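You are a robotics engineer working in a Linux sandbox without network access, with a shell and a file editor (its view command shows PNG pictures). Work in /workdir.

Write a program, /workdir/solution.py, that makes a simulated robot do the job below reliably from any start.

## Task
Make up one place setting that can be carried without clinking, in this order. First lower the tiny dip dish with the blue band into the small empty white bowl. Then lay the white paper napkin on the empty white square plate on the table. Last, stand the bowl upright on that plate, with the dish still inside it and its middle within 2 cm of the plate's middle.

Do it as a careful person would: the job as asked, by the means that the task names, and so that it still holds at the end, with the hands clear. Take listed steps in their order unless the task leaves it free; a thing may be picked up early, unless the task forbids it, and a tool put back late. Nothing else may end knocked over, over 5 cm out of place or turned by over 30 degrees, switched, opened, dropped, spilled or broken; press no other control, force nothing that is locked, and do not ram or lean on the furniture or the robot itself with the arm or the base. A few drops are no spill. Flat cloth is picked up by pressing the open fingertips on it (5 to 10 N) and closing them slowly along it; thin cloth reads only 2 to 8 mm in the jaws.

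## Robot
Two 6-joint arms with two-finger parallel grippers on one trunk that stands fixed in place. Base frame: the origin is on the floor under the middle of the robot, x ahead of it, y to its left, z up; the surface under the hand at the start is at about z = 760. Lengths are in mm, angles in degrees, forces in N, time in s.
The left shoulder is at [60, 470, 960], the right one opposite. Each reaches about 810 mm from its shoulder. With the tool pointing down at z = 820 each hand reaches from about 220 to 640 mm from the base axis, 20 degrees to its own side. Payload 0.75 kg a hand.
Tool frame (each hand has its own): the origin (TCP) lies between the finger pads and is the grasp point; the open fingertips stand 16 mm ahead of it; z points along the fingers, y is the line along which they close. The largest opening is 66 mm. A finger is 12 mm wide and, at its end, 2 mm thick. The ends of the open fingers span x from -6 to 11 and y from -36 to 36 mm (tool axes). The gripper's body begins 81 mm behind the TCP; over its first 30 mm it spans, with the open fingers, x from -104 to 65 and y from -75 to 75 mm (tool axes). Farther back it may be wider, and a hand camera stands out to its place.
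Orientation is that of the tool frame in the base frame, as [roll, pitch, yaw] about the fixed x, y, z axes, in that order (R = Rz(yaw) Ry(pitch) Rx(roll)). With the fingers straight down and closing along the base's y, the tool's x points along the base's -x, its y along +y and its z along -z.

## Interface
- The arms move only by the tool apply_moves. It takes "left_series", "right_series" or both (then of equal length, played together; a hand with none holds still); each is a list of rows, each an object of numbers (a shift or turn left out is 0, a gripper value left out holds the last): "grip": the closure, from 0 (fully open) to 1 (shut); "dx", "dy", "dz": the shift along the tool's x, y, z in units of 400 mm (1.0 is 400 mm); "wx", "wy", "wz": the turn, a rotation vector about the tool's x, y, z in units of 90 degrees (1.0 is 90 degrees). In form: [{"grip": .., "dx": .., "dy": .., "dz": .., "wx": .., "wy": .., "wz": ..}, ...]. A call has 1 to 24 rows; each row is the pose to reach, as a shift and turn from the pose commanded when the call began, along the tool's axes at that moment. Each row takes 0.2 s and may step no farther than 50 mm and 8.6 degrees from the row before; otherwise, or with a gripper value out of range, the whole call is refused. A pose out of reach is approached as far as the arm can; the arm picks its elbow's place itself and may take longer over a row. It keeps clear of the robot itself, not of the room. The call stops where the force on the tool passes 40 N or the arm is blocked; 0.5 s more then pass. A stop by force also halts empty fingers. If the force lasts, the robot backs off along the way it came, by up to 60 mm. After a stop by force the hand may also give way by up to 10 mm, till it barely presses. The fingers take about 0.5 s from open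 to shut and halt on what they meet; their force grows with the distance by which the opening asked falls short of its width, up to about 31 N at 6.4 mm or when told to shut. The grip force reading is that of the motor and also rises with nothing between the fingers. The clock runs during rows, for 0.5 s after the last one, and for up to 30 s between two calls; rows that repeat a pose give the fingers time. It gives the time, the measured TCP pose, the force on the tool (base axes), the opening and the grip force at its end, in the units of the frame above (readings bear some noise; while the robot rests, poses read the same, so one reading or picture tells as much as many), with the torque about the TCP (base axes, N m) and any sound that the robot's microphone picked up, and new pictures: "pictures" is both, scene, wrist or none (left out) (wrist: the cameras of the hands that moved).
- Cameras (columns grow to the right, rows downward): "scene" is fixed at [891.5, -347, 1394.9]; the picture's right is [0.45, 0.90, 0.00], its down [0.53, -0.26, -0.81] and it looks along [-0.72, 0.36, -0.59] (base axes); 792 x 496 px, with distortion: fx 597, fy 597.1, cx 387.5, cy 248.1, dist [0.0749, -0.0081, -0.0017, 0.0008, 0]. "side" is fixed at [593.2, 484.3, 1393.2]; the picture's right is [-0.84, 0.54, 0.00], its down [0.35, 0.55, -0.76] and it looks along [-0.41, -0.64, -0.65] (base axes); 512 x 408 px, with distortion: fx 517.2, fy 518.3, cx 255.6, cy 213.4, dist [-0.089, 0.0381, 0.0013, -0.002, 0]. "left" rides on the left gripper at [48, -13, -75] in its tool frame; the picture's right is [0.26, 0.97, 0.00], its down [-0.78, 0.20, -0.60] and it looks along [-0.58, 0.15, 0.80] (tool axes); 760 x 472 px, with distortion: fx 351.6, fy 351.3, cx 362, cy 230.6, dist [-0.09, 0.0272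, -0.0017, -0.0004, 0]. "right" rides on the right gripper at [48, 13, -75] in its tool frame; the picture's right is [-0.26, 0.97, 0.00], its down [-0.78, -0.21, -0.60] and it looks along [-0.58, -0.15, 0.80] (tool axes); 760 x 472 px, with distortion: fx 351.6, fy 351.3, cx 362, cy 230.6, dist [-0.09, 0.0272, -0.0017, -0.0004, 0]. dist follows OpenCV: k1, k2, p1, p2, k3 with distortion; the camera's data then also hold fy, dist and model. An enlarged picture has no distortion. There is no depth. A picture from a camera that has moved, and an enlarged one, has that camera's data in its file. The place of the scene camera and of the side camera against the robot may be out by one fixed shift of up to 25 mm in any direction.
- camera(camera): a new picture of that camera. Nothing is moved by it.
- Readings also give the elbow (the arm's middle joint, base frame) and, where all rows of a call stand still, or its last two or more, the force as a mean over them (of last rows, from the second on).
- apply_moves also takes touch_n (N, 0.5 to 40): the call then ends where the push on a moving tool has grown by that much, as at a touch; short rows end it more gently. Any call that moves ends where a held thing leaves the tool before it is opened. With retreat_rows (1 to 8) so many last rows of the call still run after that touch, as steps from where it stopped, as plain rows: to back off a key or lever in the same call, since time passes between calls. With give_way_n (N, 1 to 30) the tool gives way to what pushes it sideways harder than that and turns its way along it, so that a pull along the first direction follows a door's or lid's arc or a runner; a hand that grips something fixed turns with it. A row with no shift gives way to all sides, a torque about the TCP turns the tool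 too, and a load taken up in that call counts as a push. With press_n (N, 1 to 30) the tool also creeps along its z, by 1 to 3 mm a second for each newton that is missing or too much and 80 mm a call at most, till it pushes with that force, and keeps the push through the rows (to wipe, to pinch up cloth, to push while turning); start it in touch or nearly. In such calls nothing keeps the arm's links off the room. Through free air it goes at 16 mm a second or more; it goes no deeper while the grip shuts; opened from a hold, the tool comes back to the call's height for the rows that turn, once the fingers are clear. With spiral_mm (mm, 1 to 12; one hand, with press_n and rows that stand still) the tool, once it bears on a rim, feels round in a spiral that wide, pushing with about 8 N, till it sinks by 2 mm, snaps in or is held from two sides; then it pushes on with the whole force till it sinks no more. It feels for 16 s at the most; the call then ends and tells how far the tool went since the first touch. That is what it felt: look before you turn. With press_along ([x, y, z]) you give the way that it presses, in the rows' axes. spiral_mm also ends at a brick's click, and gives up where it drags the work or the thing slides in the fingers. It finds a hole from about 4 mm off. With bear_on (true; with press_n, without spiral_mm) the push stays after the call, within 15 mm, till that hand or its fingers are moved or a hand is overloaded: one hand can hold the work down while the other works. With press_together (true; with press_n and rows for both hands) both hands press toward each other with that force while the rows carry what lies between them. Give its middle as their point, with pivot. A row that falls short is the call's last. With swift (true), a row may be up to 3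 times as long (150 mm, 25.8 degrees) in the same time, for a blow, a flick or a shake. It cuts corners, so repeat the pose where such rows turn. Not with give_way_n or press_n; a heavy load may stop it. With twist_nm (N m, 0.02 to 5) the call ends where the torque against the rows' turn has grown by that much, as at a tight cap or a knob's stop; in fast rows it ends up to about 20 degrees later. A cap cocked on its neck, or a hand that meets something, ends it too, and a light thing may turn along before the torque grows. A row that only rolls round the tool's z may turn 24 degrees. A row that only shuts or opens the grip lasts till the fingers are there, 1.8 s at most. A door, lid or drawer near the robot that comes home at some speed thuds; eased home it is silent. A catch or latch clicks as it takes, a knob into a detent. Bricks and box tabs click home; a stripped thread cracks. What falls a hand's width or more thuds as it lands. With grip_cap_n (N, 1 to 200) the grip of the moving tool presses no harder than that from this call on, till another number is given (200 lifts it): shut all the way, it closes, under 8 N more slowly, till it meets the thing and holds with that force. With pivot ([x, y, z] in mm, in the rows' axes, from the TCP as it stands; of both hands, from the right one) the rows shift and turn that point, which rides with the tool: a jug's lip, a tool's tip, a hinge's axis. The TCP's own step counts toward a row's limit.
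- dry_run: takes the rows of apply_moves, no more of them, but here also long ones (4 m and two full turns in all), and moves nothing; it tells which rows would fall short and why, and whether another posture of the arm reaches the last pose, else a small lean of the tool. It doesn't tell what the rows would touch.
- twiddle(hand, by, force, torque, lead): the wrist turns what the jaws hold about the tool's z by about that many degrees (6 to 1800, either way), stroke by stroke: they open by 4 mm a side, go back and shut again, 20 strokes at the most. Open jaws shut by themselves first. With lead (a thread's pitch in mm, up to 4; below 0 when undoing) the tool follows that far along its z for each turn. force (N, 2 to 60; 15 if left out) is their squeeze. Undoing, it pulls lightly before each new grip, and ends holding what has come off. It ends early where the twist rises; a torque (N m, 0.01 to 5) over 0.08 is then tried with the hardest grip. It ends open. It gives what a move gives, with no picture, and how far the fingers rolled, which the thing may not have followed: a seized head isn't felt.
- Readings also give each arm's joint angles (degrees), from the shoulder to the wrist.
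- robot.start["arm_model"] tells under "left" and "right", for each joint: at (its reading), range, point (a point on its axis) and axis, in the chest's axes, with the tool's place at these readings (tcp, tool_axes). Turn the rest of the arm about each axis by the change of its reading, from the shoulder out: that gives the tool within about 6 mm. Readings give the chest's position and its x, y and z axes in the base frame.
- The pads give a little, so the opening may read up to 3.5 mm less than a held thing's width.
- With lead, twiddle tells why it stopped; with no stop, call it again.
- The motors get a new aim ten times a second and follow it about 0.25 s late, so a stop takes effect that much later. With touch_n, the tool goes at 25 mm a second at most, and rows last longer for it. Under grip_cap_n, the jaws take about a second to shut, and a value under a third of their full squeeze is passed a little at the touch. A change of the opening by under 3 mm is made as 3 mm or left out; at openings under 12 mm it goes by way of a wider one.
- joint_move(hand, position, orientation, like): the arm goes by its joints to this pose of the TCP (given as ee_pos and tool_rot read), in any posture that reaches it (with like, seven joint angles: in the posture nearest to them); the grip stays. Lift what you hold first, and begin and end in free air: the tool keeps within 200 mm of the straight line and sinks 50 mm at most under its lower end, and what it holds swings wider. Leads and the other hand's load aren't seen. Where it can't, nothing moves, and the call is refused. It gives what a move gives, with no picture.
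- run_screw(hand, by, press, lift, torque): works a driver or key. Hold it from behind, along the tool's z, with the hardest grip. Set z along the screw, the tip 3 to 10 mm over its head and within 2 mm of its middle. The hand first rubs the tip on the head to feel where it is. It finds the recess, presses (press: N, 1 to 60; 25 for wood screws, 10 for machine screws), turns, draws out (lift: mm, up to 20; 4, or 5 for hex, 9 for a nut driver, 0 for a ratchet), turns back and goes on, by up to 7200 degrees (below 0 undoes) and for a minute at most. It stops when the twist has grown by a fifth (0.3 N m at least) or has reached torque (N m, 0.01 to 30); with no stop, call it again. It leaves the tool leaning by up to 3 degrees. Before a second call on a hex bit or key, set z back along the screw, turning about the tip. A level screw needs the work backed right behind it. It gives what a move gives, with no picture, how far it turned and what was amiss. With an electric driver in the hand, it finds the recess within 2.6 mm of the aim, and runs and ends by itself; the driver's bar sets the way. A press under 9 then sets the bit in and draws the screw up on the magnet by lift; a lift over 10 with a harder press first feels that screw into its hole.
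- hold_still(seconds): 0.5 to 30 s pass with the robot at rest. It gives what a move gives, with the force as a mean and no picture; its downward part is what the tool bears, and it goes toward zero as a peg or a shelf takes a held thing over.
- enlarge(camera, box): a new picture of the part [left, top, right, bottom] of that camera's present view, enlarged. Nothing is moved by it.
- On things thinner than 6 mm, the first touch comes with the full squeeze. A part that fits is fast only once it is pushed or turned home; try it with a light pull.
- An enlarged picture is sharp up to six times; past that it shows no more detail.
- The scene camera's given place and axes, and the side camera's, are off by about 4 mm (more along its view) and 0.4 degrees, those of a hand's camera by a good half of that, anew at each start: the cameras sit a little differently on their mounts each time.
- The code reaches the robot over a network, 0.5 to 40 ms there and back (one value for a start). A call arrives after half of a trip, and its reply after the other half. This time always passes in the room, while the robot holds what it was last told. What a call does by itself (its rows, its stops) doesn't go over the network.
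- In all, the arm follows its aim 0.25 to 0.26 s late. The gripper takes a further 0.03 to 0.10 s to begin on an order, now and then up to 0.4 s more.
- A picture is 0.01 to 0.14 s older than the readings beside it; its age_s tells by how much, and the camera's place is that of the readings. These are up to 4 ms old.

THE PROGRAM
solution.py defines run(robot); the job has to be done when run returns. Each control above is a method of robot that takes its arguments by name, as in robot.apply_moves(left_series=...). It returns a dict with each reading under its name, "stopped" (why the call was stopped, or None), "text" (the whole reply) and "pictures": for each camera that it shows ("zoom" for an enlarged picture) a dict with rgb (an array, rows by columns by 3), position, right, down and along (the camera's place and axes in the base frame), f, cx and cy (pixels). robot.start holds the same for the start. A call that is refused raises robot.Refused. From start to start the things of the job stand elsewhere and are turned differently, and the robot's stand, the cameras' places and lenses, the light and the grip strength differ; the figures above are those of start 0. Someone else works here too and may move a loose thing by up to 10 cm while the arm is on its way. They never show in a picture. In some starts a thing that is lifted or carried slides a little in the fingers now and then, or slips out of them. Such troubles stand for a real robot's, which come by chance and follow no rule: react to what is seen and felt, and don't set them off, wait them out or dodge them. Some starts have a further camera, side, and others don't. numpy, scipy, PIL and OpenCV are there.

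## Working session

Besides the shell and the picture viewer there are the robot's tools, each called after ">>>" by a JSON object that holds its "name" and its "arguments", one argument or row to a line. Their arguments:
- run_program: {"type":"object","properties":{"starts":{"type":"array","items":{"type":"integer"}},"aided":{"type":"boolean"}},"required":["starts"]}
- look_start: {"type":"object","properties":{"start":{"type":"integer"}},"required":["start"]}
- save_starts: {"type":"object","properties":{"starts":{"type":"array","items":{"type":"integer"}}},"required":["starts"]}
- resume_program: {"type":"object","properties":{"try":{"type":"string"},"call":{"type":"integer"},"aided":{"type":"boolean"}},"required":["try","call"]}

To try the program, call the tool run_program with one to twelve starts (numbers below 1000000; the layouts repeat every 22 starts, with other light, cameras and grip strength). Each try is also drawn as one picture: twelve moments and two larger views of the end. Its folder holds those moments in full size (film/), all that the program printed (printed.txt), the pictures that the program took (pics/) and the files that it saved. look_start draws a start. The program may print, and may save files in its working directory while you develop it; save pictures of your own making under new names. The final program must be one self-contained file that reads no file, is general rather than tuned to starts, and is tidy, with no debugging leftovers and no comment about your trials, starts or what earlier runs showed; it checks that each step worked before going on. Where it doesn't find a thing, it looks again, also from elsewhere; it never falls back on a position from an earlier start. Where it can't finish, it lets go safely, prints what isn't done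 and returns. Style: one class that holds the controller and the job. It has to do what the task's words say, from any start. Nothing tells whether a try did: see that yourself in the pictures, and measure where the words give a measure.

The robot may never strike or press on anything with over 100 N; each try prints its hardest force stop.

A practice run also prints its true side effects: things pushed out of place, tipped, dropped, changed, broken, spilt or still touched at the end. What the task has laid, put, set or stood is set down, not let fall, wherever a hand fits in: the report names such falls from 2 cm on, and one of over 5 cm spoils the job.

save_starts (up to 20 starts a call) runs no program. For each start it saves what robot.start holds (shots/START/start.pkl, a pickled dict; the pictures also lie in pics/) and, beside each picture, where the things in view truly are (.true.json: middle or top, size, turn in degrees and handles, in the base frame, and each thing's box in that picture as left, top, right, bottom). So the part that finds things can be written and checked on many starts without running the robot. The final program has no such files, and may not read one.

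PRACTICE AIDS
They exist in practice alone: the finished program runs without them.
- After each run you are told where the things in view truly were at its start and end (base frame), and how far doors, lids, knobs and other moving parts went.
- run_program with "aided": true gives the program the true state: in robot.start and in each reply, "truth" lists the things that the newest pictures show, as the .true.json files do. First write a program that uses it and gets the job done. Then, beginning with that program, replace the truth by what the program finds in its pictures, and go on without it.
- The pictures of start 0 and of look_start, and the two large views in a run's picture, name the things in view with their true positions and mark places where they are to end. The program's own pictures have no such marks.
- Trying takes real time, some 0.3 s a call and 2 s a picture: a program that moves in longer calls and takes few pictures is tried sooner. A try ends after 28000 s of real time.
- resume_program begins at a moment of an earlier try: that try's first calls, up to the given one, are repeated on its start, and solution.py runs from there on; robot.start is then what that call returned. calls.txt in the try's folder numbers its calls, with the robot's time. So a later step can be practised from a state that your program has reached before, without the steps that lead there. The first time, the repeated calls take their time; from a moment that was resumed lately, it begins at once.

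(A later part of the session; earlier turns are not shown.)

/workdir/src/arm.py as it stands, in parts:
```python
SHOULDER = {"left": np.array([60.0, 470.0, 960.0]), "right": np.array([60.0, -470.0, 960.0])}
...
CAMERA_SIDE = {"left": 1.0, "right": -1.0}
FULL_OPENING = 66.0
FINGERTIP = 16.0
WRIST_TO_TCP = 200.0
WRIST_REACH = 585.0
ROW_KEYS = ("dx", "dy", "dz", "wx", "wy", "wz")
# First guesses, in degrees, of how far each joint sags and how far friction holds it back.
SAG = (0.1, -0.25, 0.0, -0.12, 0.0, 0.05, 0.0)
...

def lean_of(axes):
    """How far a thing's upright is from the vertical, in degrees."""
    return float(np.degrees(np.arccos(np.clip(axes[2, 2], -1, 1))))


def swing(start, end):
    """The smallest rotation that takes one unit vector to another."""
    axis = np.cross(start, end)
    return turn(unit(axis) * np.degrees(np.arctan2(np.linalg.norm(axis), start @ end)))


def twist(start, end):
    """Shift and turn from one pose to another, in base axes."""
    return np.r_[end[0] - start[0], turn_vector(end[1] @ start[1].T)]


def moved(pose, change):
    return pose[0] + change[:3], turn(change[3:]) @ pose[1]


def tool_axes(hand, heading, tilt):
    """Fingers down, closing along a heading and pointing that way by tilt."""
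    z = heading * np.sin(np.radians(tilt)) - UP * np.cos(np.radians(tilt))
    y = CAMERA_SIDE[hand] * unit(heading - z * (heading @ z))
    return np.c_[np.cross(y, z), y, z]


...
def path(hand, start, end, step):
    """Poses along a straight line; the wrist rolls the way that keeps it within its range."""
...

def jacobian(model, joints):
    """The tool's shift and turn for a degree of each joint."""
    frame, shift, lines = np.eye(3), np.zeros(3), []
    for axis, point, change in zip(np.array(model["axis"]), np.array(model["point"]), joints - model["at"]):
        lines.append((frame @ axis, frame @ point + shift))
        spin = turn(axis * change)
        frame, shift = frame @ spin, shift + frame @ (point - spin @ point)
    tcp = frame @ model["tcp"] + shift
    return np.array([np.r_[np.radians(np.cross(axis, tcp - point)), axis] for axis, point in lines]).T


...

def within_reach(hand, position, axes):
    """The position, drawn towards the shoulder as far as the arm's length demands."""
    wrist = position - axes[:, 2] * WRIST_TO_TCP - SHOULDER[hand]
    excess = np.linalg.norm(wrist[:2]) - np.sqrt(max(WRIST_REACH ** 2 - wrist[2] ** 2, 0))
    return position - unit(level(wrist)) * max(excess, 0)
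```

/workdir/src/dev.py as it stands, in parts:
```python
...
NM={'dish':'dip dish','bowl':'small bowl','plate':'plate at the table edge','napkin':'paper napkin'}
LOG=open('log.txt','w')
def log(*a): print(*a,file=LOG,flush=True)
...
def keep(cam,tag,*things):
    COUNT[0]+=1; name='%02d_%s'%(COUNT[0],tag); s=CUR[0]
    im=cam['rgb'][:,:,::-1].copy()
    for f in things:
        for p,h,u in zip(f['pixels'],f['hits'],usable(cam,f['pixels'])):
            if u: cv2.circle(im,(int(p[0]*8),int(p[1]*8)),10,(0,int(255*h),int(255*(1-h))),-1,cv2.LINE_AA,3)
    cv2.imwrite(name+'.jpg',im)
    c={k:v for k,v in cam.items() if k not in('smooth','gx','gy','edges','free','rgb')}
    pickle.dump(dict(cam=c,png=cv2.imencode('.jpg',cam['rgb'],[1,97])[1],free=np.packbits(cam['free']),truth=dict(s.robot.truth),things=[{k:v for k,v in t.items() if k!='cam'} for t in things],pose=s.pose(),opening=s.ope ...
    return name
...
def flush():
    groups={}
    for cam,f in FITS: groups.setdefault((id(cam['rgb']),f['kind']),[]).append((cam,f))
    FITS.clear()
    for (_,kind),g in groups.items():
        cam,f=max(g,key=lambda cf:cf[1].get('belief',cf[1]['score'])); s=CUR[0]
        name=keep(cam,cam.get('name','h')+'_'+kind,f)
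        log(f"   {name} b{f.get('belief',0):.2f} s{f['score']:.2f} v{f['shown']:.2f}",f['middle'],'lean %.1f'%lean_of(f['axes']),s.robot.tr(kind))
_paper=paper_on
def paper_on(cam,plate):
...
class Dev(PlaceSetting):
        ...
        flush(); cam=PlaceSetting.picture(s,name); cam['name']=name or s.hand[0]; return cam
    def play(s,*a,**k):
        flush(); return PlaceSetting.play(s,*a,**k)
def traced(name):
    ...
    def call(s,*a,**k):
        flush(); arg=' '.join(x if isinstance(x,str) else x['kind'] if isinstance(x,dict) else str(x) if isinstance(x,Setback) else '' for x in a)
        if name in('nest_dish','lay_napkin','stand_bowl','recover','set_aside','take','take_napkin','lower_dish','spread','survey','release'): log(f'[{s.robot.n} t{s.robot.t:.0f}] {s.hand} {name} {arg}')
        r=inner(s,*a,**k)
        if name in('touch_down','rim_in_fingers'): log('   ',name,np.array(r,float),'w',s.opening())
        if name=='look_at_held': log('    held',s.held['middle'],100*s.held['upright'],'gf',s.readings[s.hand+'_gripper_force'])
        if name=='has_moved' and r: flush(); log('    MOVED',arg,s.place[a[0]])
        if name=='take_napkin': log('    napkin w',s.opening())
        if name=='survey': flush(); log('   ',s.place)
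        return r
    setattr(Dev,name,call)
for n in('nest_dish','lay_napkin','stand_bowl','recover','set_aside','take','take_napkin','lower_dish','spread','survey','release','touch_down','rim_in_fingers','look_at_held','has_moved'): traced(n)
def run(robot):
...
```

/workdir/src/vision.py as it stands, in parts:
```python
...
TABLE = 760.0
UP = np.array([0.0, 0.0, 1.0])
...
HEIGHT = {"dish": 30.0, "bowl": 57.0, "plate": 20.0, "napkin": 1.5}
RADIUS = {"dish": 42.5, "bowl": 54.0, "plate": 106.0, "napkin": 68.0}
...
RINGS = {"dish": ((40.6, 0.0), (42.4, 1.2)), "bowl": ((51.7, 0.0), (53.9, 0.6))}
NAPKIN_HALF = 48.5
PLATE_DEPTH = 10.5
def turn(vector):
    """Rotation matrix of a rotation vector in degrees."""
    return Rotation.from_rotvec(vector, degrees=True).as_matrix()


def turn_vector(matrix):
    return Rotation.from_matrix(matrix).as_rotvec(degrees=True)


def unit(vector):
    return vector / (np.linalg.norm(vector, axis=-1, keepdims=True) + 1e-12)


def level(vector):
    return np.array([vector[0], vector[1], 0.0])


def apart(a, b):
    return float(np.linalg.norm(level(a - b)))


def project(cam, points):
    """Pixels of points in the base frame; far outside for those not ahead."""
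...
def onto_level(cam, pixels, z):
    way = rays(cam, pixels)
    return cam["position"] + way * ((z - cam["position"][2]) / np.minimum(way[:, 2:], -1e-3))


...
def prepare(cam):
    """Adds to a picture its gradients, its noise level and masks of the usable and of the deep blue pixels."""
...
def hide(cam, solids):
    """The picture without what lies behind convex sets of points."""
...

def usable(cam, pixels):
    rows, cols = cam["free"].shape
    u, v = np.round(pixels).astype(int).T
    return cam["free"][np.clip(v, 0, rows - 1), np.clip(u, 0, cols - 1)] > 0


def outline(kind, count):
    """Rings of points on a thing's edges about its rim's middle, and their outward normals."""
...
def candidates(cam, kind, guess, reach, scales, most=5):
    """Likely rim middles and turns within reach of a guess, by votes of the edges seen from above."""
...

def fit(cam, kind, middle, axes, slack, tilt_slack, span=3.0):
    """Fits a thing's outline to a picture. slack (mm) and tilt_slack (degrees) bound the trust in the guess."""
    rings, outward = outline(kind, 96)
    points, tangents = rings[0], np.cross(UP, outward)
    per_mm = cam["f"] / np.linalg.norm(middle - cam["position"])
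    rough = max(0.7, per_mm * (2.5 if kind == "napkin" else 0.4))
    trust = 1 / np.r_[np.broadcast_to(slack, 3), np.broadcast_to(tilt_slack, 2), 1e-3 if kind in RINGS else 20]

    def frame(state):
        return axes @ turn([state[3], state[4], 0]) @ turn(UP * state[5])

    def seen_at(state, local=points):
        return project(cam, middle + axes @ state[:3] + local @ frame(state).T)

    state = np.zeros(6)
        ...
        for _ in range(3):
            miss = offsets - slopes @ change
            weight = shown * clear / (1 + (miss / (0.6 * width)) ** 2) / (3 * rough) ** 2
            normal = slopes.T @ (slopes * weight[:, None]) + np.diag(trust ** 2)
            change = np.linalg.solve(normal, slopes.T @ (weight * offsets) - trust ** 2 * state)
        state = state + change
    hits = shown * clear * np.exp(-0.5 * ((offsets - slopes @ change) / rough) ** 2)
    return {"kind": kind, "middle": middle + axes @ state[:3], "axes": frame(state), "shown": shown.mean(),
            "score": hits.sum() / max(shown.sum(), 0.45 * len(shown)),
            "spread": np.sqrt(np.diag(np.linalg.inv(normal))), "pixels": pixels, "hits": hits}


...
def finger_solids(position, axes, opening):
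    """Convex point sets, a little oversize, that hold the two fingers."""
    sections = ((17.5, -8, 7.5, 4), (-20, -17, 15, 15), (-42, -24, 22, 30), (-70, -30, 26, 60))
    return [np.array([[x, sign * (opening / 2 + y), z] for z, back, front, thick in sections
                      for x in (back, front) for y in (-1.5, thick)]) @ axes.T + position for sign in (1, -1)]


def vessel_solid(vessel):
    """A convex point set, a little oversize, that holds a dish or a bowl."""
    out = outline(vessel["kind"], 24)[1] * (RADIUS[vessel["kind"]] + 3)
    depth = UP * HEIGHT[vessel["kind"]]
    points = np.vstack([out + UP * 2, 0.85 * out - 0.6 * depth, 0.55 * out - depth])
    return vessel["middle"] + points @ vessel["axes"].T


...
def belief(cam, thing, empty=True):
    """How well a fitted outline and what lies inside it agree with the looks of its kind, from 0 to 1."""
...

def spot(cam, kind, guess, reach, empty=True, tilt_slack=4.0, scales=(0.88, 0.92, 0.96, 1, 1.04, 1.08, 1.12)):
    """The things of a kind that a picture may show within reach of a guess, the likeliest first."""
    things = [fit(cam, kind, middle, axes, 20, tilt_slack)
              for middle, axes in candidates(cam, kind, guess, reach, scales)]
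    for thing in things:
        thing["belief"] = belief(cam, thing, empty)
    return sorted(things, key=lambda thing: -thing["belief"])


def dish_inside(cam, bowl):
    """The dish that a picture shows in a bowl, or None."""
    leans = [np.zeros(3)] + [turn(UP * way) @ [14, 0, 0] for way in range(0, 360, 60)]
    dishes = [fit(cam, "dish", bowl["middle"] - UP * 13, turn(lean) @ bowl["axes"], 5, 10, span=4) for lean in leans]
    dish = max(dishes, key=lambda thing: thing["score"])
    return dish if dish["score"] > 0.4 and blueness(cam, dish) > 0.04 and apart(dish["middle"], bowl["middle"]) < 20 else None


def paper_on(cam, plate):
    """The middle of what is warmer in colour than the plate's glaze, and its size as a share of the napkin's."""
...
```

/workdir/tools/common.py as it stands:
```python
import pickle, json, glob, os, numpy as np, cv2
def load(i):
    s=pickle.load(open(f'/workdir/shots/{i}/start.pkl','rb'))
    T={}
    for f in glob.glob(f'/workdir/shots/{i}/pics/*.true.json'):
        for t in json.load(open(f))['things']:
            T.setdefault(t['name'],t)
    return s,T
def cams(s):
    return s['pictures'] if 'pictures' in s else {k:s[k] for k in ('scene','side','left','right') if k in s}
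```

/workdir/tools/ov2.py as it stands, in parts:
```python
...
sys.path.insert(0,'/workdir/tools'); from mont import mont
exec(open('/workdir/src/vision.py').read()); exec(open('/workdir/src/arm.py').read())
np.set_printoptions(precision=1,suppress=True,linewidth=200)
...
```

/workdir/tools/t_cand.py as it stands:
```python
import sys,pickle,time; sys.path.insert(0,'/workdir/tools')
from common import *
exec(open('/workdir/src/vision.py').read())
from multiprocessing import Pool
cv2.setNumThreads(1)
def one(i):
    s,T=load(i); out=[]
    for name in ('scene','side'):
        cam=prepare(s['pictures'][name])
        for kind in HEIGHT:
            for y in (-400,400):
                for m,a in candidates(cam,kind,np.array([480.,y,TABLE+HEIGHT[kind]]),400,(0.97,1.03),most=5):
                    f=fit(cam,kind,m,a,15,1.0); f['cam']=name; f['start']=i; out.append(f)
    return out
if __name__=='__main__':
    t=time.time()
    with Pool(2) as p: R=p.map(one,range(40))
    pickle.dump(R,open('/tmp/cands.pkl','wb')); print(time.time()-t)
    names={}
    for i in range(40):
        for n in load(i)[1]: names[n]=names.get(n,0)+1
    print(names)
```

```bash
cd /workdir && cp src/job.py src/job_v1.py && cp src/arm.py src/arm_v1.py && python3 - <<'E'
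p='src/arm.py'; s=open(p).read()
a=s.index('# First guesses, in degrees'); b=s.index('def lean_of')
s=s[:a]+'''# Degrees by which each joint sags and by which friction holds it back; the shoulder's grow with the wrist's reach.
SAG = np.array([0.0, 0.0, 0.0, -0.3, 0.08, -0.08, 0.0])
FRICTION = np.array([0.15, 0.3, 0.0, 0.3, 0.16, 0.3, 0.15])
SAG_PER_MM = np.array([0, -0.003, 0, 0, 0, 0, 0])
FRICTION_PER_MM = np.array([0, 0.0019, 0, 0, 0, 0, 0])
# Degrees by which a held thing bends each joint, for each mm that the joint lowers the tool in a degree.
GIVE = {"dish": 0.015, "bowl": 0.04, "napkin": 0.0}


'''+s[b:]
a=s.index('def jacobian'); b=s.index('def within_reach')
s=s[:a]+'''def kinematics(model, joints):
    """The tool's pose at joint angles, and its shift and turn for a degree of each joint."""
    frame, shift, lines = np.eye(3), np.zeros(3), []
    for axis, point, change in zip(np.array(model["axis"]), np.array(model["point"]), joints - model["at"]):
        lines.append((frame @ axis, frame @ point + shift))
        spin = turn(axis * change)
        frame, shift = frame @ spin, shift + frame @ (point - spin @ point)
    tcp = frame @ model["tcp"] + shift
    slopes = np.array([np.r_[np.radians(np.cross(axis, tcp - point)), axis] for axis, point in lines]).T
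    return (tcp, frame), slopes


def joints_after(model, joints, change):
    """The joint angles at which the tool is shifted and turned by a small change."""
    goal = moved(kinematics(model, joints)[0], change)
    for _ in range(3):
        pose, slopes = kinematics(model, joints)
        joints = joints + np.linalg.solve(slopes.T @ slopes + 1e-3 * np.eye(len(joints)), slopes.T @ twist(pose, goal))
    return joints


'''+s[b:]
open(p,'w').write(s)

p='src/vision.py'; s=open(p).read()
s=s.replace('''def fit(cam, kind, middle, axes, slack, tilt_slack, span=3.0):
    """Fits a thing's outline to a picture. slack (mm) and tilt_slack (degrees) bound the trust in the guess."""''','''def fit(cam, kind, middle, axes, slack, tilt_slack, span=3.0, spin_slack=20.0):
    """Fits a thing's outline to a picture. The slacks (mm, degrees) bound the trust in the guess."""''')
s=s.replace("1e-3 if kind in RINGS else 20]","1e-3 if kind in RINGS else spin_slack]")
s=s.replace('''            "score": hits.sum() / max(shown.sum(), 0.45 * len(shown)),
            "spread": np.sqrt(np.diag(np.linalg.inv(normal))), "pixels": pixels, "hits": hits}''','''            "score": hits.sum() / max(shown.sum(), 0.45 * len(shown)), "pixels": pixels, "hits": hits}''')
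a=s.index('def spot('); b=s.index('def dish_inside')
s=s[:a]+'''def spot(cam, kind, guess, reach, rise, tilt_slack, empty=False):
    """The things of a kind that a picture may show within reach of a guess and within rise of its height.

    The likeliest comes first.
    """
    height = cam["position"][2] - guess[2]
    count = 1 + int(2 * rise / (0.035 * height))
    scales = height / (height + rise * (2 * np.arange(count) + 1 - count) / count)
    things = [fit(cam, kind, middle, axes, (20, 20, 0.7 * rise), tilt_slack)
              for middle, axes in candidates(cam, kind, guess, reach, scales)]
    things = [dict(thing, belief=belief(cam, thing, empty)) for thing in things
              if abs(thing["middle"][2] - guess[2]) < 1.6 * rise]
    return sorted(things, key=lambda thing: -thing["belief"])


def glimpse(cam, kind, guess, axes, reach):
    """A bowl or a plate near a guess, where a held thing hides the most of it; None if too little of it shows."""
    guesses = [guess] + [middle for middle, _ in candidates(cam, kind, guess, reach, (0.97, 1.03), 2)]
    thing = max((fit(cam, kind, middle, axes, (8, 8, 3), 1.0, spin_slack=1.5) for middle in guesses),
                key=lambda thing: thing["score"])
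    return thing if thing["hits"].mean() > max(0.5 * thing["shown"], 0.1) else None


'''+s[b:]
open(p,'w').write(s)
E
cat > src/job.py <<'E'


# Degrees by which the walls of the dish and the bowl lean outwards at the rim.
WALL = 13.5
PINCH_DEPTH = {"dish": 14.0, "bowl": 14.0}
PINCH_OPENING = {"dish": 24.0, "bowl": 21.0}
NAPKIN_OPENING = 32.0
NAPKIN_BITE = 5.0
# Height of a carried thing's foot over the table.
CARRY = 33.0
# Height of the bowl's rim over the plate's, when it stands on the napkin.
BOWL_ON_PLATE = HEIGHT["bowl"] - PLATE_DEPTH
# How far from its shoulder a hand takes and puts things with ease.
TAKE_REACH = 690.0
PUT_REACH = 645.0
SURE = {"dish": 0.45, "bowl": 0.45, "plate": 0.45, "napkin": 0.35}
ROUNDS = 20


class PlaceSetting:
    """Puts the dish into the bowl, the napkin on the plate, and the bowl on the napkin."""

    def __init__(self, robot):
        self.robot = robot
        self.readings = robot.start
        self.fixed = [name for name in ("scene", "side") if name in robot.start["pictures"]]
        self.command = {hand: self.read_pose(hand) for hand in SHOULDER}
        self.anchored = {hand: False for hand in SHOULDER}
        self.skew = {hand: np.eye(3) for hand in SHOULDER}
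        self.more_sag = {hand: np.zeros(len(SAG)) for hand in SHOULDER}
        self.more_friction = {hand: np.zeros(len(SAG)) for hand in SHOULDER}
        self.hand = "right"
        self.held = None
        self.place = {}
        self.lost = set()
        self.stood = []
        self.ruled_out = {kind: [] for kind in HEIGHT}
        self.marks = {}
        self.napkin_moved = False
        self.done = [False, False, False]

    def setback(self, what, *lost):
        """The error for a step that has not gone as it should; lost names things to be looked for anew."""
        self.lost.update(lost)
        return RuntimeError(what)

    # ---- Moving the hand that is at work

    def read_pose(self, hand=None):
        hand = hand or self.hand
        axes = Rotation.from_euler("xyz", self.readings[hand + "_tool_rot"], degrees=True).as_matrix()
        return np.array(self.readings[hand + "_ee_pos"], float), axes

    def pose(self):
        """The tool's pose, with the slant taken out that its camera has shown against level rims."""
        position, axes = self.read_pose()
        return position, self.skew[self.hand] @ axes

    def model(self):
        return self.robot.start["arm_model"][self.hand]

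    def joints(self):
        return np.array(self.readings[self.hand + "_joint angles"], float)

    def opening(self):
        return self.readings[self.hand + "_grip_width"]

    def lead(self, pose, joints, way):
        """The command that brings the tool to a pose, with each joint going its way (1, -1, or 0 for at rest)."""
        reach = apart(pose[0] - pose[1][:, 2] * WRIST_TO_TCP, SHOULDER[self.hand])
        here, slopes = kinematics(self.model(), joints)
        sag = SAG + SAG_PER_MM * reach + self.more_sag[self.hand]
        if self.held:
            sag += GIVE[self.held["kind"]] * slopes[2]
        friction = FRICTION + FRICTION_PER_MM * reach + self.more_friction[self.hand]
        return moved(pose, twist(here, kinematics(self.model(), joints + sag + friction * way)[0]))

    def resting(self):
        """The command under which the tool stays where it is."""
        return self.lead(self.read_pose(), self.joints(), 0)

    def anchor(self):
        """Gives the command outright: after a stop or a press it is known only roughly."""
        position, axes = self.command[self.hand] = self.resting()
        self.readings = self.robot.joint_move(
            hand=self.hand, position=position.tolist(), like=self.joints().tolist(),
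            orientation=Rotation.from_matrix(axes).as_euler("xyz", degrees=True).tolist())
        self.anchored[self.hand] = True

    def play(self, poses, openings=None, **options):
        """Plays commanded poses as rows. Returns whether a touch that was asked for ended them."""
        steps, last = [], self.command[self.hand]
        for index, pose in enumerate(poses):
            change = twist(last, pose)
            parts = int(max(np.linalg.norm(change[:3]) / 48, np.linalg.norm(change[3:]) / 8.4)) + 1
            steps += [(moved(last, change * (part + 1) / parts), index) for part in range(parts)]
            last = pose
        for first in range(0, len(steps), 24):
            origin, frame = self.command[self.hand]
            rows = []
            for (position, axes), index in steps[first:first + 24]:
                values = np.r_[frame.T @ (position - origin) / 400, turn_vector(frame.T @ axes) / 90]
                rows.append(dict(zip(ROW_KEYS, map(float, values))))
                if openings is not None:
                    rows[-1]["grip"] = float(np.clip(1 - openings[index] / FULL_OPENING, 0, 1))
            self.readings = self.robot.apply_moves(**{self.hand + "_series": rows}, **options)
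            stopped, short = self.readings["stopped"], "out of reach" in self.readings["text"]
            self.command[self.hand] = position, axes
            if stopped or short or "press_n" in options:
                self.command[self.hand], self.anchored[self.hand] = self.read_pose(), False
            if stopped and "touch_n" in options and "held thing" not in stopped:
                return True
            if stopped or short:
                raise self.setback(stopped or "a pose was out of reach")
        return False

    def follow(self, goals, opening=None, step=35.0, free=True):
        """Takes the tool through poses; the command leads each joint by what holds that joint back.

        Where the hand ends free of all touch, what is left of its lag corrects the lead of later moves.
        """
        hand, model = self.hand, self.model()
        if not self.anchored[hand] and self.read_pose()[0][2] > TABLE + 100:
            self.anchor()
        joints, last = self.joints(), self.read_pose()
        way, farthest, commands = np.zeros(len(joints)), joints, []
        for position, axes in goals:
            for index, pose in enumerate(path(hand, last, (position, self.skew[hand].T @ axes), step)):
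                ahead = joints_after(model, joints, twist(last, pose))
                going = (np.abs(ahead - farthest) > 0.1) | ((ahead - farthest) * way > 0)
                way, farthest = np.where(going, np.sign(ahead - farthest), way), np.where(going, ahead, farthest)
                if index == 0:
                    commands.append(self.lead(last, joints, way))
                commands.append(self.lead(pose, ahead, way))
                joints, last = ahead, pose
        self.play(commands, None if opening is None else [opening] * len(commands))
        if free and self.anchored[hand]:
            lag = np.clip(joints_after(model, self.joints(), twist(self.read_pose(), last)) - self.joints(), -0.6, 0.6)
            self.more_sag[hand] += 0.35 * lag * np.abs(way)
            self.more_friction[hand] = np.clip(self.more_friction[hand] + 0.2 * lag * way, -0.8 * FRICTION, 0.6)

    def move(self, position, axes=None, **options):
        self.follow([(position, self.pose()[1] if axes is None else axes)], **options)

    def settle(self, position, axes, **options):
        """A move that is made good till the tool stands close to the pose."""
        self.move(position, axes, **options)
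        for _ in range(2):
            if np.linalg.norm(self.pose()[0] - position) > 2.5:
                self.move(position, axes, step=3)

    def travel(self, position, axes, opening):
        """Takes the empty hand to a pose, on a way above all that stands on the table."""
        here, frame = self.pose()
        if here[2] < TABLE + 105 and apart(here, position) > 5:
            self.move(within_reach(self.hand, np.r_[here[:2], TABLE + 120], frame), step=20)
        self.move(within_reach(self.hand, position, axes), axes, opening=opening)

    def touch_down(self, position, axes, beyond):
        """Lowers the tool till it bears. Returns how far above the position that was, or None."""
        self.move(position + UP * 9, axes, step=4, free=False)
        origin, frame = self.command[self.hand]
        way_down = max(self.pose()[0][2] - position[2], 0) + beyond + 8
        poses = [(origin - UP * depth, frame) for depth in np.linspace(0, way_down, 25)[1:]]
        return self.pose()[0][2] - position[2] if self.play(poses, touch_n=4) else None

    def grip(self, *openings, **options):
        """Works the fingers while the tool stays put."""
        self.play([self.read_pose() if "press_n" in options else self.resting()] * len(openings), openings, **options)

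    def park(self):
        position = SHOULDER[self.hand] * [1, 0.96, 1] + [220, 0, 60]
        if np.linalg.norm(self.pose()[0] - position) > 40:
            self.travel(position, tool_axes(self.hand, np.array([1.0, 0, 0]), 0), FULL_OPENING)

    def use(self, hand):
        if hand != self.hand:
            self.park()
            self.hand = hand

    def park_both(self):
        self.use("left" if self.hand == "right" else "right")
        self.park()

    # ---- Seeing

    def picture(self, name=None):
        """A picture from a fixed camera, or from the hand at work without its fingers."""
        cam = prepare(self.robot.camera(camera=name or self.hand)["pictures"][name or self.hand])
        return cam if name else hide(turned(cam, self.skew[self.hand], self.pose()[0]),
                                     finger_solids(*self.pose(), self.opening()))

    def standing(self, kind):
        """A thing's last place, at the height that its rim has on the table or on the plate."""
        place = self.place[kind]
        on_plate = kind != "plate" and "plate" in self.place and apart(place, self.place["plate"]) < 70
        return np.r_[place[:2], TABLE + HEIGHT[kind] + on_plate * (HEIGHT["plate"] - PLATE_DEPTH)]

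    def likeliest(self, cams, kind):
        """The place on which pictures agree best for a thing, or None."""
        near = self.place.get(kind)
        areas = [((480, y), 400) for y in (-400, 400)] if near is None else [(near[:2], 220)]
        seen = [[thing for middle, reach in areas
                 for thing in spot(cam, kind, np.r_[middle, TABLE + HEIGHT[kind]], reach, 30, 1.5, near is None)
                 if thing["belief"] > 0.15 and min(apart(thing["middle"], s) for s in SHOULDER.values()) < 820
                 and all(apart(thing["middle"], wrong) > 60 for wrong in self.ruled_out[kind])] for cam in cams]
        best, place = 0.3, None
        for thing in sum(seen, []):
            alike = [[other for other in things if apart(other["middle"], thing["middle"]) < 50] for things in seen]
            alike = [max(things, key=lambda other: other["belief"]) for things in alike if things]
            weights = np.array([other["belief"] for other in alike])
            if weights.sum() > best:
                best, place = weights.sum(), np.average([other["middle"] for other in alike], 0, weights ** 2)
        return None if place is None else np.r_[place[:2], TABLE + HEIGHT[kind]]

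    def survey(self):
        """Finds the lost things roughly: with the fixed cameras, and failing that with the hands' from high up."""
        self.park_both()
        views = [None] + [(hand, bearing) for hand in ("right", "left") for bearing in (35, 0, 65, -35)]
        for view in views:
            if view is None:
                cams = [self.picture(name) for name in self.fixed]
            else:
                self.use(view[0])
                heading = turn(UP * -CAMERA_SIDE[self.hand] * view[1]) @ [1, 0, 0]
                self.travel(SHOULDER[self.hand] + heading * 400 + UP * 90, tool_axes(self.hand, heading, 10), FULL_OPENING)
                cams = [self.picture()]
            for kind in sorted(self.lost):
                place = self.likeliest(cams, kind)
                if place is not None:
                    self.place[kind] = place
                    self.lost.remove(kind)
            if not self.lost:
                return
        for kind in self.lost:
            self.place.pop(kind, None)
            self.ruled_out[kind] = []
        raise self.setback("found no " + " and no ".join(sorted(self.lost)))

    def sight(self, kind, reach):
        """The thing as the hand's camera shows it within reach of its last place, or None."""
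        cam, flat = self.picture(), kind == "napkin"
        things = spot(cam, kind, self.standing(kind), reach, 13, 0.5 if flat else 3.0, flat)
        if not things or things[0]["belief"] < SURE[kind]:
            return None
        thing = dict(things[0], cam=cam)
        if not flat and lean_of(thing["axes"]) < 8:
            fix, position = swing(thing["axes"][:, 2], UP), self.pose()[0]
            self.skew[self.hand] = fix @ self.skew[self.hand]
            thing.update(middle=position + fix @ (thing["middle"] - position), axes=fix @ thing["axes"],
                         cam=turned(cam, fix, position))
        self.place[kind] = thing["middle"]
        return thing

    def find(self, kind):
        """Looks at a thing from above till it lies well in view."""
        higher = 0.0
        for _ in range(5):
            guess = self.standing(kind)
            heading = unit(level(guess - SHOULDER[self.hand]))
            if kind in RINGS:
                axes = tool_axes(self.hand, heading, self.pinch_tilt(kind, guess))
                position = guess - heading * RADIUS[kind] - axes @ [-20, 0, 90]
            else:
                axes = tool_axes(self.hand, heading, 0)
                position = guess - axes @ ([-65, 0, 190] if kind == "plate" else [-30, 0, 115])
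            self.travel(position + UP * higher, axes, FULL_OPENING)
            thing = self.sight(kind, 140)
            if thing is None and higher:
                break
            if thing and not higher and apart(thing["middle"], guess) < 45:
                self.stood.append(thing["middle"])
                return thing
            higher = 0.0 if thing else 110.0
        self.ruled_out[kind].append(self.place[kind])
        raise self.setback(f"the {kind} is not where it was thought to be", kind)

    def mark(self, kind):
        """Notes where the fixed cameras show a thing, whose place the hand has just seen."""
        self.marks = {}
        for name in self.fixed:
            things = spot(self.picture(name), kind, self.standing(kind), 60, 30, 1.0)
            if things and things[0]["belief"] > 0.45:
                self.marks[name] = things[0]["middle"]

    def has_moved(self, kind):
        """Whether the fixed cameras show the marked thing elsewhere; its place then follows."""
        for name, middle in self.marks.items():
            cam = self.picture(name)
            things = spot(cam, kind, middle, 130, 8, 1.0)
            if things and things[0]["belief"] > 0.4:
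                shift = level(onto_level(cam, project(cam, things[0]["middle"]), middle[2])[0] - middle)
                if np.linalg.norm(shift) < 7:
                    return False
                self.place[kind] = self.place[kind] + shift
                self.marks = {other: place + shift for other, place in self.marks.items()}
                return True
        return False

    def look_at_held(self):
        """Measures how the dish or the bowl sits in the fingers. Returns the picture without it."""
        cam, (position, axes), kind = self.picture(), self.pose(), self.held["kind"]
        side, radius = CAMERA_SIDE[self.hand], RADIUS[kind] - 1.5
        upright = axes @ turn([side * WALL, 0, 0]) @ np.diag([1.0, -1.0, -1.0])
        rims = [position + axes @ [x, 0, z] for x in (-6, 6) for z in (-9, -4, 1, 6, 11)]
        fits = [fit(cam, kind, rim - side * radius * upright[:, 1], upright, (8, 2, 6), (3, 8), span=4) for rim in rims]
        thing = max(fits, key=lambda thing: thing["score"])
        if thing["score"] < 0.4 or self.opening() < 0.8:
            raise self.setback(f"the {kind} does not show in the fingers")
        self.held.update(middle=axes.T @ (thing["middle"] - position), upright=axes.T @ thing["axes"][:, 2])
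        if self.rim_in_fingers(thing)[1] < 5:
            raise self.setback(f"the {kind} hangs by too little of its rim")
        return hide(cam, [vessel_solid(thing)])

    def rim_in_fingers(self, vessel):
        """How far a rim lies to one side of the middle between the fingers, and how deep behind their tips."""
        position, axes = self.pose()
        rim = (vessel["middle"] + np.mean(outline(vessel["kind"], 360)[0], 0) @ vessel["axes"].T - position) @ axes
        nearest = rim[np.argmin(np.linalg.norm(rim[:, :2], axis=1))]
        return np.linalg.norm(nearest[:2]), FINGERTIP - nearest[2]

    # ---- Choosing hands and places

    def distance(self, hand, kind):
        return apart(self.place[kind], SHOULDER[hand])

    def strain(self, hand, thing, goal):
        """By how much taking a thing to another would overstretch an arm."""
        return max(self.distance(hand, thing) - TAKE_REACH, self.distance(hand, goal) - PUT_REACH)

    def pinch_tilt(self, kind, place):
        """The fingers lean as the wall does, and more where the arm's length asks for it."""
        excess = apart(place, SHOULDER[self.hand]) - RADIUS[kind] - (WRIST_REACH - 12)
        return max(WALL, float(np.degrees(np.arcsin(np.clip(excess / WRIST_TO_TCP, 0, 0.7)))))

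    def room(self, point, *but):
        """The distance from a point to the nearest of the things."""
        return min(apart(point, place) - RADIUS[kind] for kind, place in self.place.items() if kind not in but)

    def free_spot(self, kind, near, hands):
        """A place for a thing on the clear part of the table between the others, in easy reach of the hands."""
        known = self.stood + list(self.place.values())
        clear = cv2.convexHull(np.array(known, np.float32)[:, :2].copy())
        but = (kind, "dish") if kind == "bowl" and self.done[0] else (kind,)

        def cost(point):
            outside = -cv2.pointPolygonTest(clear, tuple(map(float, point[:2])), True)
            stretch = max(apart(point, SHOULDER[hand]) for hand in hands) - (PUT_REACH - 25)
            crowding = RADIUS[kind] + 30 - self.room(point, *but)
            return apart(point, near) + 10 * max(outside, 0) + 8 * max(stretch, 0) + 15 * max(crowding, 0)

        offsets = np.arange(-220, 221, 10)
        return min((np.array([near[0] + x, near[1] + y, TABLE + HEIGHT[kind]]) for x in offsets for y in offsets), key=cost)

    def hand_for(self, thing, goal):
        """Takes up the hand that reaches both. Where none does, moves the bowl nearer and returns False."""
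        best = min(SHOULDER, key=lambda hand: self.strain(hand, thing, goal))
        if self.strain(best, thing, goal) > 0 and "bowl" in (thing, goal):
            other = goal if thing == "bowl" else thing
            partner = min(SHOULDER, key=lambda hand: self.distance(hand, other))
            if self.distance(partner, "bowl") > (TAKE_REACH if thing == "bowl" else PUT_REACH):
                self.use(min(SHOULDER, key=lambda hand: self.distance(hand, "bowl")))
                self.take(self.find("bowl"))
                self.set_aside({self.hand, partner})
                return False
            best = partner
        self.use(best)
        return True

    # ---- Handling the dish and the bowl

    def pinch_pose(self, vessel, dish):
        """The pose for a pinch on a rim, on a side with room for the fingers, and its depth."""
        kind, middle = vessel["kind"], vessel["middle"]
        outwards = unit(level(middle - SHOULDER[self.hand]))
        upright, options = swing(UP, vessel["axes"][:, 2]), []
        for aside in (0, 20, -20, 40, -40, 65, -65, 90, -90):
            heading = turn(UP * aside) @ outwards
            axes = upright @ tool_axes(self.hand, heading, self.pinch_tilt(kind, middle))
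            rim = middle - upright @ heading * (RADIUS[kind] - 2.0)
            cost = abs(aside) / 10 + apart(rim, within_reach(self.hand, rim, axes))
            depth = PINCH_DEPTH[kind]
            if kind == "dish":
                cost += max(0, 22 - self.room(rim - heading * 18, "dish", "napkin"))
            if dish:
                free = rim[2] - (dish["middle"] - swing(UP, dish["axes"][:, 2]) @ heading * RADIUS["dish"])[2] - 1
                depth = float(np.clip(free, 11, depth))
                cost += 2 * max(0, PINCH_DEPTH[kind] - free)
            options.append((cost, rim - axes[:, 2] * (FINGERTIP - depth), axes, depth))
        return min(options, key=lambda option: option[0])[1:]

    def straddle(self, vessel):
        """Brings the open fingers down astride a rim. Returns the vessel as it is seen from there."""
        kind = vessel["kind"]
        dish = dish_inside(vessel["cam"], vessel) if kind == "bowl" else None
        position, axes, depth = self.pinch_pose(vessel, dish)
        for _ in range(6):
            self.move(position - axes[:, 2] * (depth + 17), axes, opening=PINCH_OPENING[kind], step=15)
            closer = self.sight(kind, 100)
            if closer is None:
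                raise self.setback(f"the {kind} is gone from under the fingers")
            shift, vessel = closer["middle"] - vessel["middle"], closer
            position = position + shift
            if np.linalg.norm(level(shift)) > 25:
                position, axes, depth = self.pinch_pose(vessel, None if dish is None else dish_inside(vessel["cam"], vessel))
            if np.linalg.norm(level(shift)) > 8:
                continue
            self.settle(position - axes[:, 2] * (depth + 6), axes, step=4)
            self.move(position, axes, step=4, free=False)
            there = fit(self.picture(), kind, vessel["middle"], vessel["axes"], (5, 5, 2), 0.7)
            aside, reached = self.rim_in_fingers(there)
            if there["score"] > 0.4 and aside < 7 and abs(depth - reached) < 6:
                if depth - reached > 2:
                    origin, frame = self.command[self.hand]
                    self.play([(origin + axes[:, 2] * (depth - reached), frame)])
                return there
            self.move(self.pose()[0] - axes[:, 2] * (depth + 12), step=6, free=False)
        raise self.setback(f"the {kind}'s rim does not come between the fingers")

    def take(self, vessel):
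        """Pinches the rim of the dish or the bowl that the hand is looking at, and lifts it a little."""
        kind, vessel = vessel["kind"], self.straddle(vessel)
        self.grip(16, 12, 8, 0, 0, 0, 0, 0, 0)
        if self.opening() < 0.8:
            raise self.setback(f"the fingers shut on no {kind}")
        position, axes = self.pose()
        self.held = {"kind": kind, "middle": axes.T @ (vessel["middle"] - position), "upright": axes.T @ vessel["axes"][:, 2]}
        rise = max(TABLE + CARRY + HEIGHT[kind] - self.standing(kind)[2], 20)
        self.move(within_reach(self.hand, position + UP * rise, axes), step=8)
        self.look_at_held()

    def held_place(self):
        position, axes = self.pose()
        return position + axes @ self.held["middle"]

    def holding(self, middle, lean=0.0):
        """The tool's pose that brings the held rim's middle to a place, with its far side lower by lean."""
        heading = unit(level(middle - SHOULDER[self.hand]))
        axes = tool_axes(self.hand, heading, WALL)
        axes = swing(axes @ self.held["upright"], unit(UP + heading * np.tan(np.radians(lean)))) @ axes
        return middle - axes @ self.held["middle"], axes

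    def carry(self, *middles, lean=0.0, step=22.0):
        poses = [self.holding(middle, lean) for middle in middles]
        self.follow([(within_reach(self.hand, position, axes), axes) for position, axes in poses], step=step)

    def release(self, *openings):
        """Opens the fingers and draws them out along the wall that they held."""
        self.place[self.held["kind"]] = self.held_place()
        self.held = None
        self.grip(*openings)
        position, axes = self.pose()
        self.move(position - axes[:, 2] * 34, step=5, free=False)

    def set_aside(self, hands):
        """Sets what is held down on a free part of the table."""
        kind = self.held["kind"]
        here = self.held_place()
        place = self.free_spot(kind, here, hands)
        if kind == "napkin":
            self.spread(place, unit(level(place - SHOULDER[self.hand])))
            return
        over_bowl = kind == "dish" and self.room(here, kind, "plate", "napkin") < RADIUS[kind]
        height = place[2] + (HEIGHT["bowl"] + 15 if over_bowl else CARRY)
        self.carry(np.r_[here[:2], height], np.r_[place[:2], height])
        self.touch_down(*self.holding(place), 25)
        self.release(8, 12, 16, 16)

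    # ---- Handling the napkin

    def take_napkin(self, napkin):
        """Pinches an edge of the napkin between a finger on it and a finger beside it, and lifts it."""
        outwards = unit(level(napkin["middle"] - SHOULDER[self.hand]))
        sides = [turn(UP * quarter) @ unit(level(napkin["axes"][:, 0])) for quarter in (0, 90, 180, 270)]
        heading = max(sides, key=lambda way: 20 * way @ outwards + min(
            self.room(napkin["middle"] - way * (NAPKIN_HALF + 15), "napkin"), 15) * 2)
        axes = tool_axes(self.hand, heading, 0)
        for _ in range(5):
            edge = napkin["middle"] - heading * (NAPKIN_HALF - NAPKIN_BITE)
            self.move(edge + UP * (FINGERTIP + 38), axes, opening=NAPKIN_OPENING, step=15)
            closer = fit(self.picture(), "napkin", napkin["middle"], napkin["axes"], (8, 8, 3), 0.5, span=6)
            if closer["score"] < 0.4:
                raise self.setback("the napkin is gone from under the fingers")
            shift, napkin = closer["middle"] - napkin["middle"], closer
            if np.linalg.norm(shift) < 6:
                break
        tips = edge + shift + UP * FINGERTIP
        self.settle(tips + UP * 26, axes, step=8)
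        if self.touch_down(tips + UP * 4, axes, 16) is None:
            raise self.setback("the fingers met nothing under the napkin")
        self.napkin_moved = True
        self.grip(*[NAPKIN_OPENING] * 6, *np.linspace(NAPKIN_OPENING, 0, 12), 0, 0, 0, 0, press_n=6)
        self.grip(0, 0)
        if self.opening() < 0.4:
            raise self.setback("the fingers shut on no napkin")
        self.held = {"kind": "napkin", "middle": axes.T @ heading * (NAPKIN_HALF - NAPKIN_BITE)}
        self.move(self.pose()[0] + UP * 130 + heading * 20, step=10)
        if self.opening() < 0.4:
            raise self.setback("the napkin stayed behind")

    def spread(self, middle, heading, watched=None):
        """Draws the hanging napkin down and back so that it comes to lie about middle, and lets it go."""
        axes = tool_axes(self.hand, heading, 0)
        tips = middle - heading * (NAPKIN_HALF + 6) + UP * FINGERTIP
        self.move(tips + UP * 125 + heading * 65, axes, step=18)
        if watched and self.has_moved(watched):
            return False
        self.move(tips + UP * 22, axes, step=8)
        if watched and self.has_moved(watched):
            self.move(tips + UP * 125 + heading * 30, axes, step=12)
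            return False
        self.touch_down(tips + UP * 3, axes, 16)
        self.place["napkin"], self.held = middle, None
        self.grip(0, 0, 0, *np.linspace(0, NAPKIN_OPENING + 4, 12), *[NAPKIN_OPENING + 4] * 2, press_n=4)
        self.move(self.pose()[0] + UP * 90, step=10, free=False)
        return True

    # ---- The job. Each step first looks whether it is done, so a second call checks the first.

    def nest_dish(self):
        if not self.hand_for("dish", "bowl"):
            return False
        bowl = self.find("bowl")
        if dish_inside(bowl["cam"], bowl):
            return True
        if self.strain(self.hand, "dish", "bowl") > 15 and not self.hand_for("dish", "bowl"):
            return False
        self.mark("bowl")
        self.take(self.find("dish"))
        for _ in range(5):
            self.has_moved("bowl")
            if self.distance(self.hand, "bowl") > PUT_REACH + 20:
                raise self.setback("the bowl is out of reach")
            if self.lower_dish():
                return False
        raise self.setback("the dish does not get into the bowl", "bowl")

    def lower_dish(self):
        """Carries the dish low up to the bowl, over its rim and down. Returns whether it was let go there."""
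        lean, bowl, here = 10.0, self.place["bowl"], self.held_place()
        way, gap = unit(level(bowl - here)), RADIUS["bowl"] + RADIUS["dish"] + 25
        if apart(here, bowl) > gap + 20 and here[2] < bowl[2] + 20:
            self.carry(np.r_[(bowl - way * gap)[:2], here[2]], lean=lean / 2)
            self.look_at_held()
            if self.has_moved("bowl"):
                return False
        over = bowl + UP * (HEIGHT["dish"] + 15)
        self.carry(np.r_[self.held_place()[:2], over[2]], over, lean=lean)
        for height, reach in ((15, 25), (0, 5)):
            seen = glimpse(self.look_at_held(), "bowl", bowl, np.eye(3), reach)
            if seen is None:
                self.carry(np.r_[self.held_place()[:2], over[2]], lean=lean)
                return False
            self.place["bowl"] = bowl = seen["middle"]
            # Leaning, the dish rests its far side on its seat while the outer finger stays clear of the bowl.
            seat = bowl + unit(level(bowl - SHOULDER[self.hand])) * 4 - UP * 10.5
            if height:
                self.carry(seat + UP * 45, seat + UP * height, lean=lean, step=6)
        position, axes = self.holding(seat, lean)
        self.move(position, axes, step=3, free=False)
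        if self.pose()[0][2] > position[2] + 2:
            self.move(position, axes, step=3, free=False)
        self.release(6, 6, 10, 10, 10)
        return True

    def lay_napkin(self):
        self.hand_for("napkin", "plate")
        plate = self.find("plate")
        if self.napkin_moved:
            middle, size = paper_on(plate["cam"], plate)
            if size > 0.5 and apart(middle, plate["middle"]) < 35:
                return True
        self.mark("plate")
        self.take_napkin(self.find("napkin"))
        self.has_moved("plate")
        outwards = unit(level(self.place["plate"] - SHOULDER[self.hand]))
        heading = max((turn(UP * quarter) @ plate["axes"][:, 0] for quarter in (0, 90, 180, 270)),
                      key=lambda way: way @ outwards)
        for _ in range(5):
            if self.spread(self.place["plate"] - UP * PLATE_DEPTH, unit(level(heading)), "plate"):
                return False
        raise self.setback("the plate does not keep its place", "plate")

    def stand_bowl(self):
        if not self.hand_for("bowl", "plate"):
            return False
        plate = self.find("plate")
        seat = plate["middle"] + UP * BOWL_ON_PLATE
        bowls = spot(plate["cam"], "bowl", seat, 25, 6, 2.0)
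        if bowls and bowls[0]["belief"] > SURE["bowl"] and apart(bowls[0]["middle"], seat) < 15 \
                and dish_inside(plate["cam"], bowls[0]):
            return True
        self.mark("plate")
        bowl = self.find("bowl")
        if not dish_inside(bowl["cam"], bowl):
            self.done[0] = False
            raise self.setback("the dish does not show in the bowl", "dish")
        self.take(bowl)
        for _ in range(5):
            self.has_moved("plate")
            if self.distance(self.hand, "plate") > PUT_REACH + 30:
                raise self.setback("the plate is out of reach")
            if self.lower_bowl(plate["axes"]):
                return False
        raise self.setback("the bowl does not come to stand on the plate", "plate")

    def lower_bowl(self, plate_axes):
        """Carries the bowl over the plate's middle and sets it down. Returns whether it was let go there."""
        over = self.place["plate"] + UP * (BOWL_ON_PLATE + 28)
        self.carry(np.r_[self.held_place()[:2], over[2]], over)
        cam = self.look_at_held()
        if self.has_moved("plate"):
            return False
        seen = glimpse(cam, "plate", self.place["plate"], plate_axes, 12)
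        if seen:
            self.place["plate"] = seen["middle"]
        position, axes = self.holding(self.place["plate"] + UP * BOWL_ON_PLATE)
        self.settle(position + UP * 20, axes, step=5)
        if self.touch_down(position, axes, 14) is None or self.has_moved("plate"):
            self.carry(self.held_place() + UP * 28, step=8)
            return False
        self.release(8, 11, 14, 14)
        return True

    def recover(self):
        """Frees the hand without letting anything fall."""
        if self.held and self.opening() > 0.4:
            self.set_aside({self.hand})
        elif self.held:
            self.place[self.held["kind"]], self.held = self.held_place(), None
        if self.pose()[0][2] < TABLE + 105:
            self.grip(*[max(self.opening(), 14)] * 3)
            self.move(self.pose()[0] - self.pose()[1][:, 2] * 35, step=8, free=False)

    def run(self):
        steps = ((self.nest_dish, "the dish is not in the bowl"), (self.lay_napkin, "the napkin is not on the plate"),
                 (self.stand_bowl, "the bowl does not stand in the middle of the plate"))
        self.lost, troubled = set(HEIGHT), False
        for left in range(ROUNDS + 3, 0, -1):
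            try:
                if troubled:
                    self.recover()
                    troubled = False
                if all(self.done) or left <= 3:
                    self.park_both()
                    break
                if self.lost:
                    self.survey()
                index = self.done.index(False)
                self.done[index] = steps[index][0]()
            except (RuntimeError, self.robot.Refused) as trouble:
                print("Setback:", trouble)
                troubled = True
        for done, (_, lack) in zip(self.done, steps):
            if not done:
                print("Not done:", lack)


def run(robot):
    PlaceSetting(robot).run()
E
python3 - <<'E'
p='/workdir/src/vision.py'; s=open(p).read()
s=s.replace('''def usable(cam, pixels):''','''def turned(cam, spin, about):
    """The picture as taken by a camera that is turned about a point."""
    cam = {key: spin @ value if key in ("right", "down", "along") else value for key, value in cam.items()}
    return dict(cam, position=about + spin @ (cam["position"] - about))


def usable(cam, pixels):''')
open(p,'w').write(s)
p='/workdir/src/dev.py'; s=open(p).read()
s=s.replace(" if isinstance(x,dict) else str(x) if isinstance(x,Setback) else ''"," if isinstance(x,dict) else ''")
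s=s.replace("'gx','gy','edges','free','rgb')","'gx','gy','edges','free','rgb','blue')")
s=s.replace('''    def play(s,*a,**k):''','''    def setback(s,what,*lost):
        flush(); log('!!!! SETBACK',what[:110],lost); return PlaceSetting.setback(s,what,*lost)
    def follow(s,goals,**k):
        q0=s.joints(); PlaceSetting.follow(s,goals,**k); e=twist((goals[-1][0],goals[-1][1]),s.pose())
        print(s.robot.n,s.hand[0],s.held and s.held['kind'],k.get('step',35),int(k.get('free',True)),int(s.anchored[s.hand]),'D%d'%apart(s.pose()[0],SHOULDER[s.hand]),'dq2 %.1f'%(s.joints()-q0)[1],'err %.1f %.1f %.1f'%(e[:3]@unit(level(s.pose()[0]-SHOULDER[s.hand])),e[:3]@np.cross(UP,unit(level(s.pose()[0]-SHOULDER[s.hand]))),e[2]),'ms %.2f %.2f'%(s.more_sag[s.hand][1],s.more_friction[s.hand][1]),file=MOV,flush=True)
    def play(s,*a,**k):''')
s=s.replace("LOG=open('log.txt','w')","LOG=open('log.txt','w'); MOV=open('mov.txt','w')")
s=s.replace("'lower_dish','spread','survey','release')","'lower_dish','lower_bowl','spread','survey','release')").replace("'lower_dish','spread','survey','release','touch_down'","'lower_dish','lower_bowl','spread','survey','release','touch_down'")
s=s.replace("max(g,key=lambda cf:cf[1].get('belief',cf[1]['score']))","max(g,key=lambda cf:cf[1].get('b',cf[1]['score']))").replace("f.get('belief',0)","f.get('b',0)")
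s=s.replace("_paper=paper_on","_belief=belief\ndef belief(cam,f,e):\n    f['b']=_belief(cam,f,e); return f['b']\n_paper=paper_on")
open(p,'w').write(s)
E
tools/mk; cat tools/t_cand.py | head -40
```

```text
import sys,pickle,time; sys.path.insert(0,'/workdir/tools')
from common import *
exec(open('/workdir/src/vision.py').read())
from multiprocessing import Pool
cv2.setNumThreads(1)
def one(i):
    s,T=load(i); out=[]
    for name in ('scene','side'):
        cam=prepare(s['pictures'][name])
        for kind in HEIGHT:
            for y in (-400,400):
                for m,a in candidates(cam,kind,np.array([480.,y,TABLE+HEIGHT[kind]]),400,(0.97,1.03),most=5):
                    f=fit(cam,kind,m,a,15,1.0); f['cam']=name; f['start']=i; out.append(f)
    return out
if __name__=='__main__':
    t=time.time()
    with Pool(2) as p: R=p.map(one,range(40))
    pickle.dump(R,open('/tmp/cands.pkl','wb')); print(time.time()-t)
    names={}
    for i in range(40):
        for n in load(i)[1]: names[n]=names.get(n,0)+1
    print(names)
```

```bash
cd /workdir && cat > tools/t_survey.py <<'E'
import sys,pickle,time; sys.path.insert(0,'/workdir/tools')
from common import load
for f in('vision','arm','job'): exec(open(f'/workdir/src/{f}.py').read())
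from multiprocessing import Pool
cv2.setNumThreads(1)
NM={'dish':'dip dish','bowl':'small bowl','plate':'plate at the table edge','napkin':'paper napkin'}
class R: pass
def one(i):
    s,T=load(i); r=R(); r.start=s; p=PlaceSetting(r); out=[]
    for names in(('scene',),('scene','side')):
        cams=[prepare(s['pictures'][n]) for n in names if n in s['pictures']]
        for k in NM:
            pl=p.likeliest(cams,k); t=T.get(NM[k])
            if pl is None: out.append((i,len(names),k,'none',t is not None))
            elif t is None: out.append((i,len(names),k,'untrue',pl[:2].astype(int).tolist()))
            elif apart(pl,np.array(t['centre']))>45: out.append((i,len(names),k,'off',pl[:2].astype(int).tolist(),t['centre'][:2]))
    return out
if __name__=='__main__':
    with Pool(2) as p:
        for o in p.map(one,range(40)):
            if o: print(o)
E
time python3 tools/t_survey.py
```

```text
[(6, 1, 'napkin', 'none', True)]
[(37, 1, 'napkin', 'off', [632, -374], [390.0, -340.0])]
real	4m17.931s
user	8m23.998s
sys	0m0.675s
```

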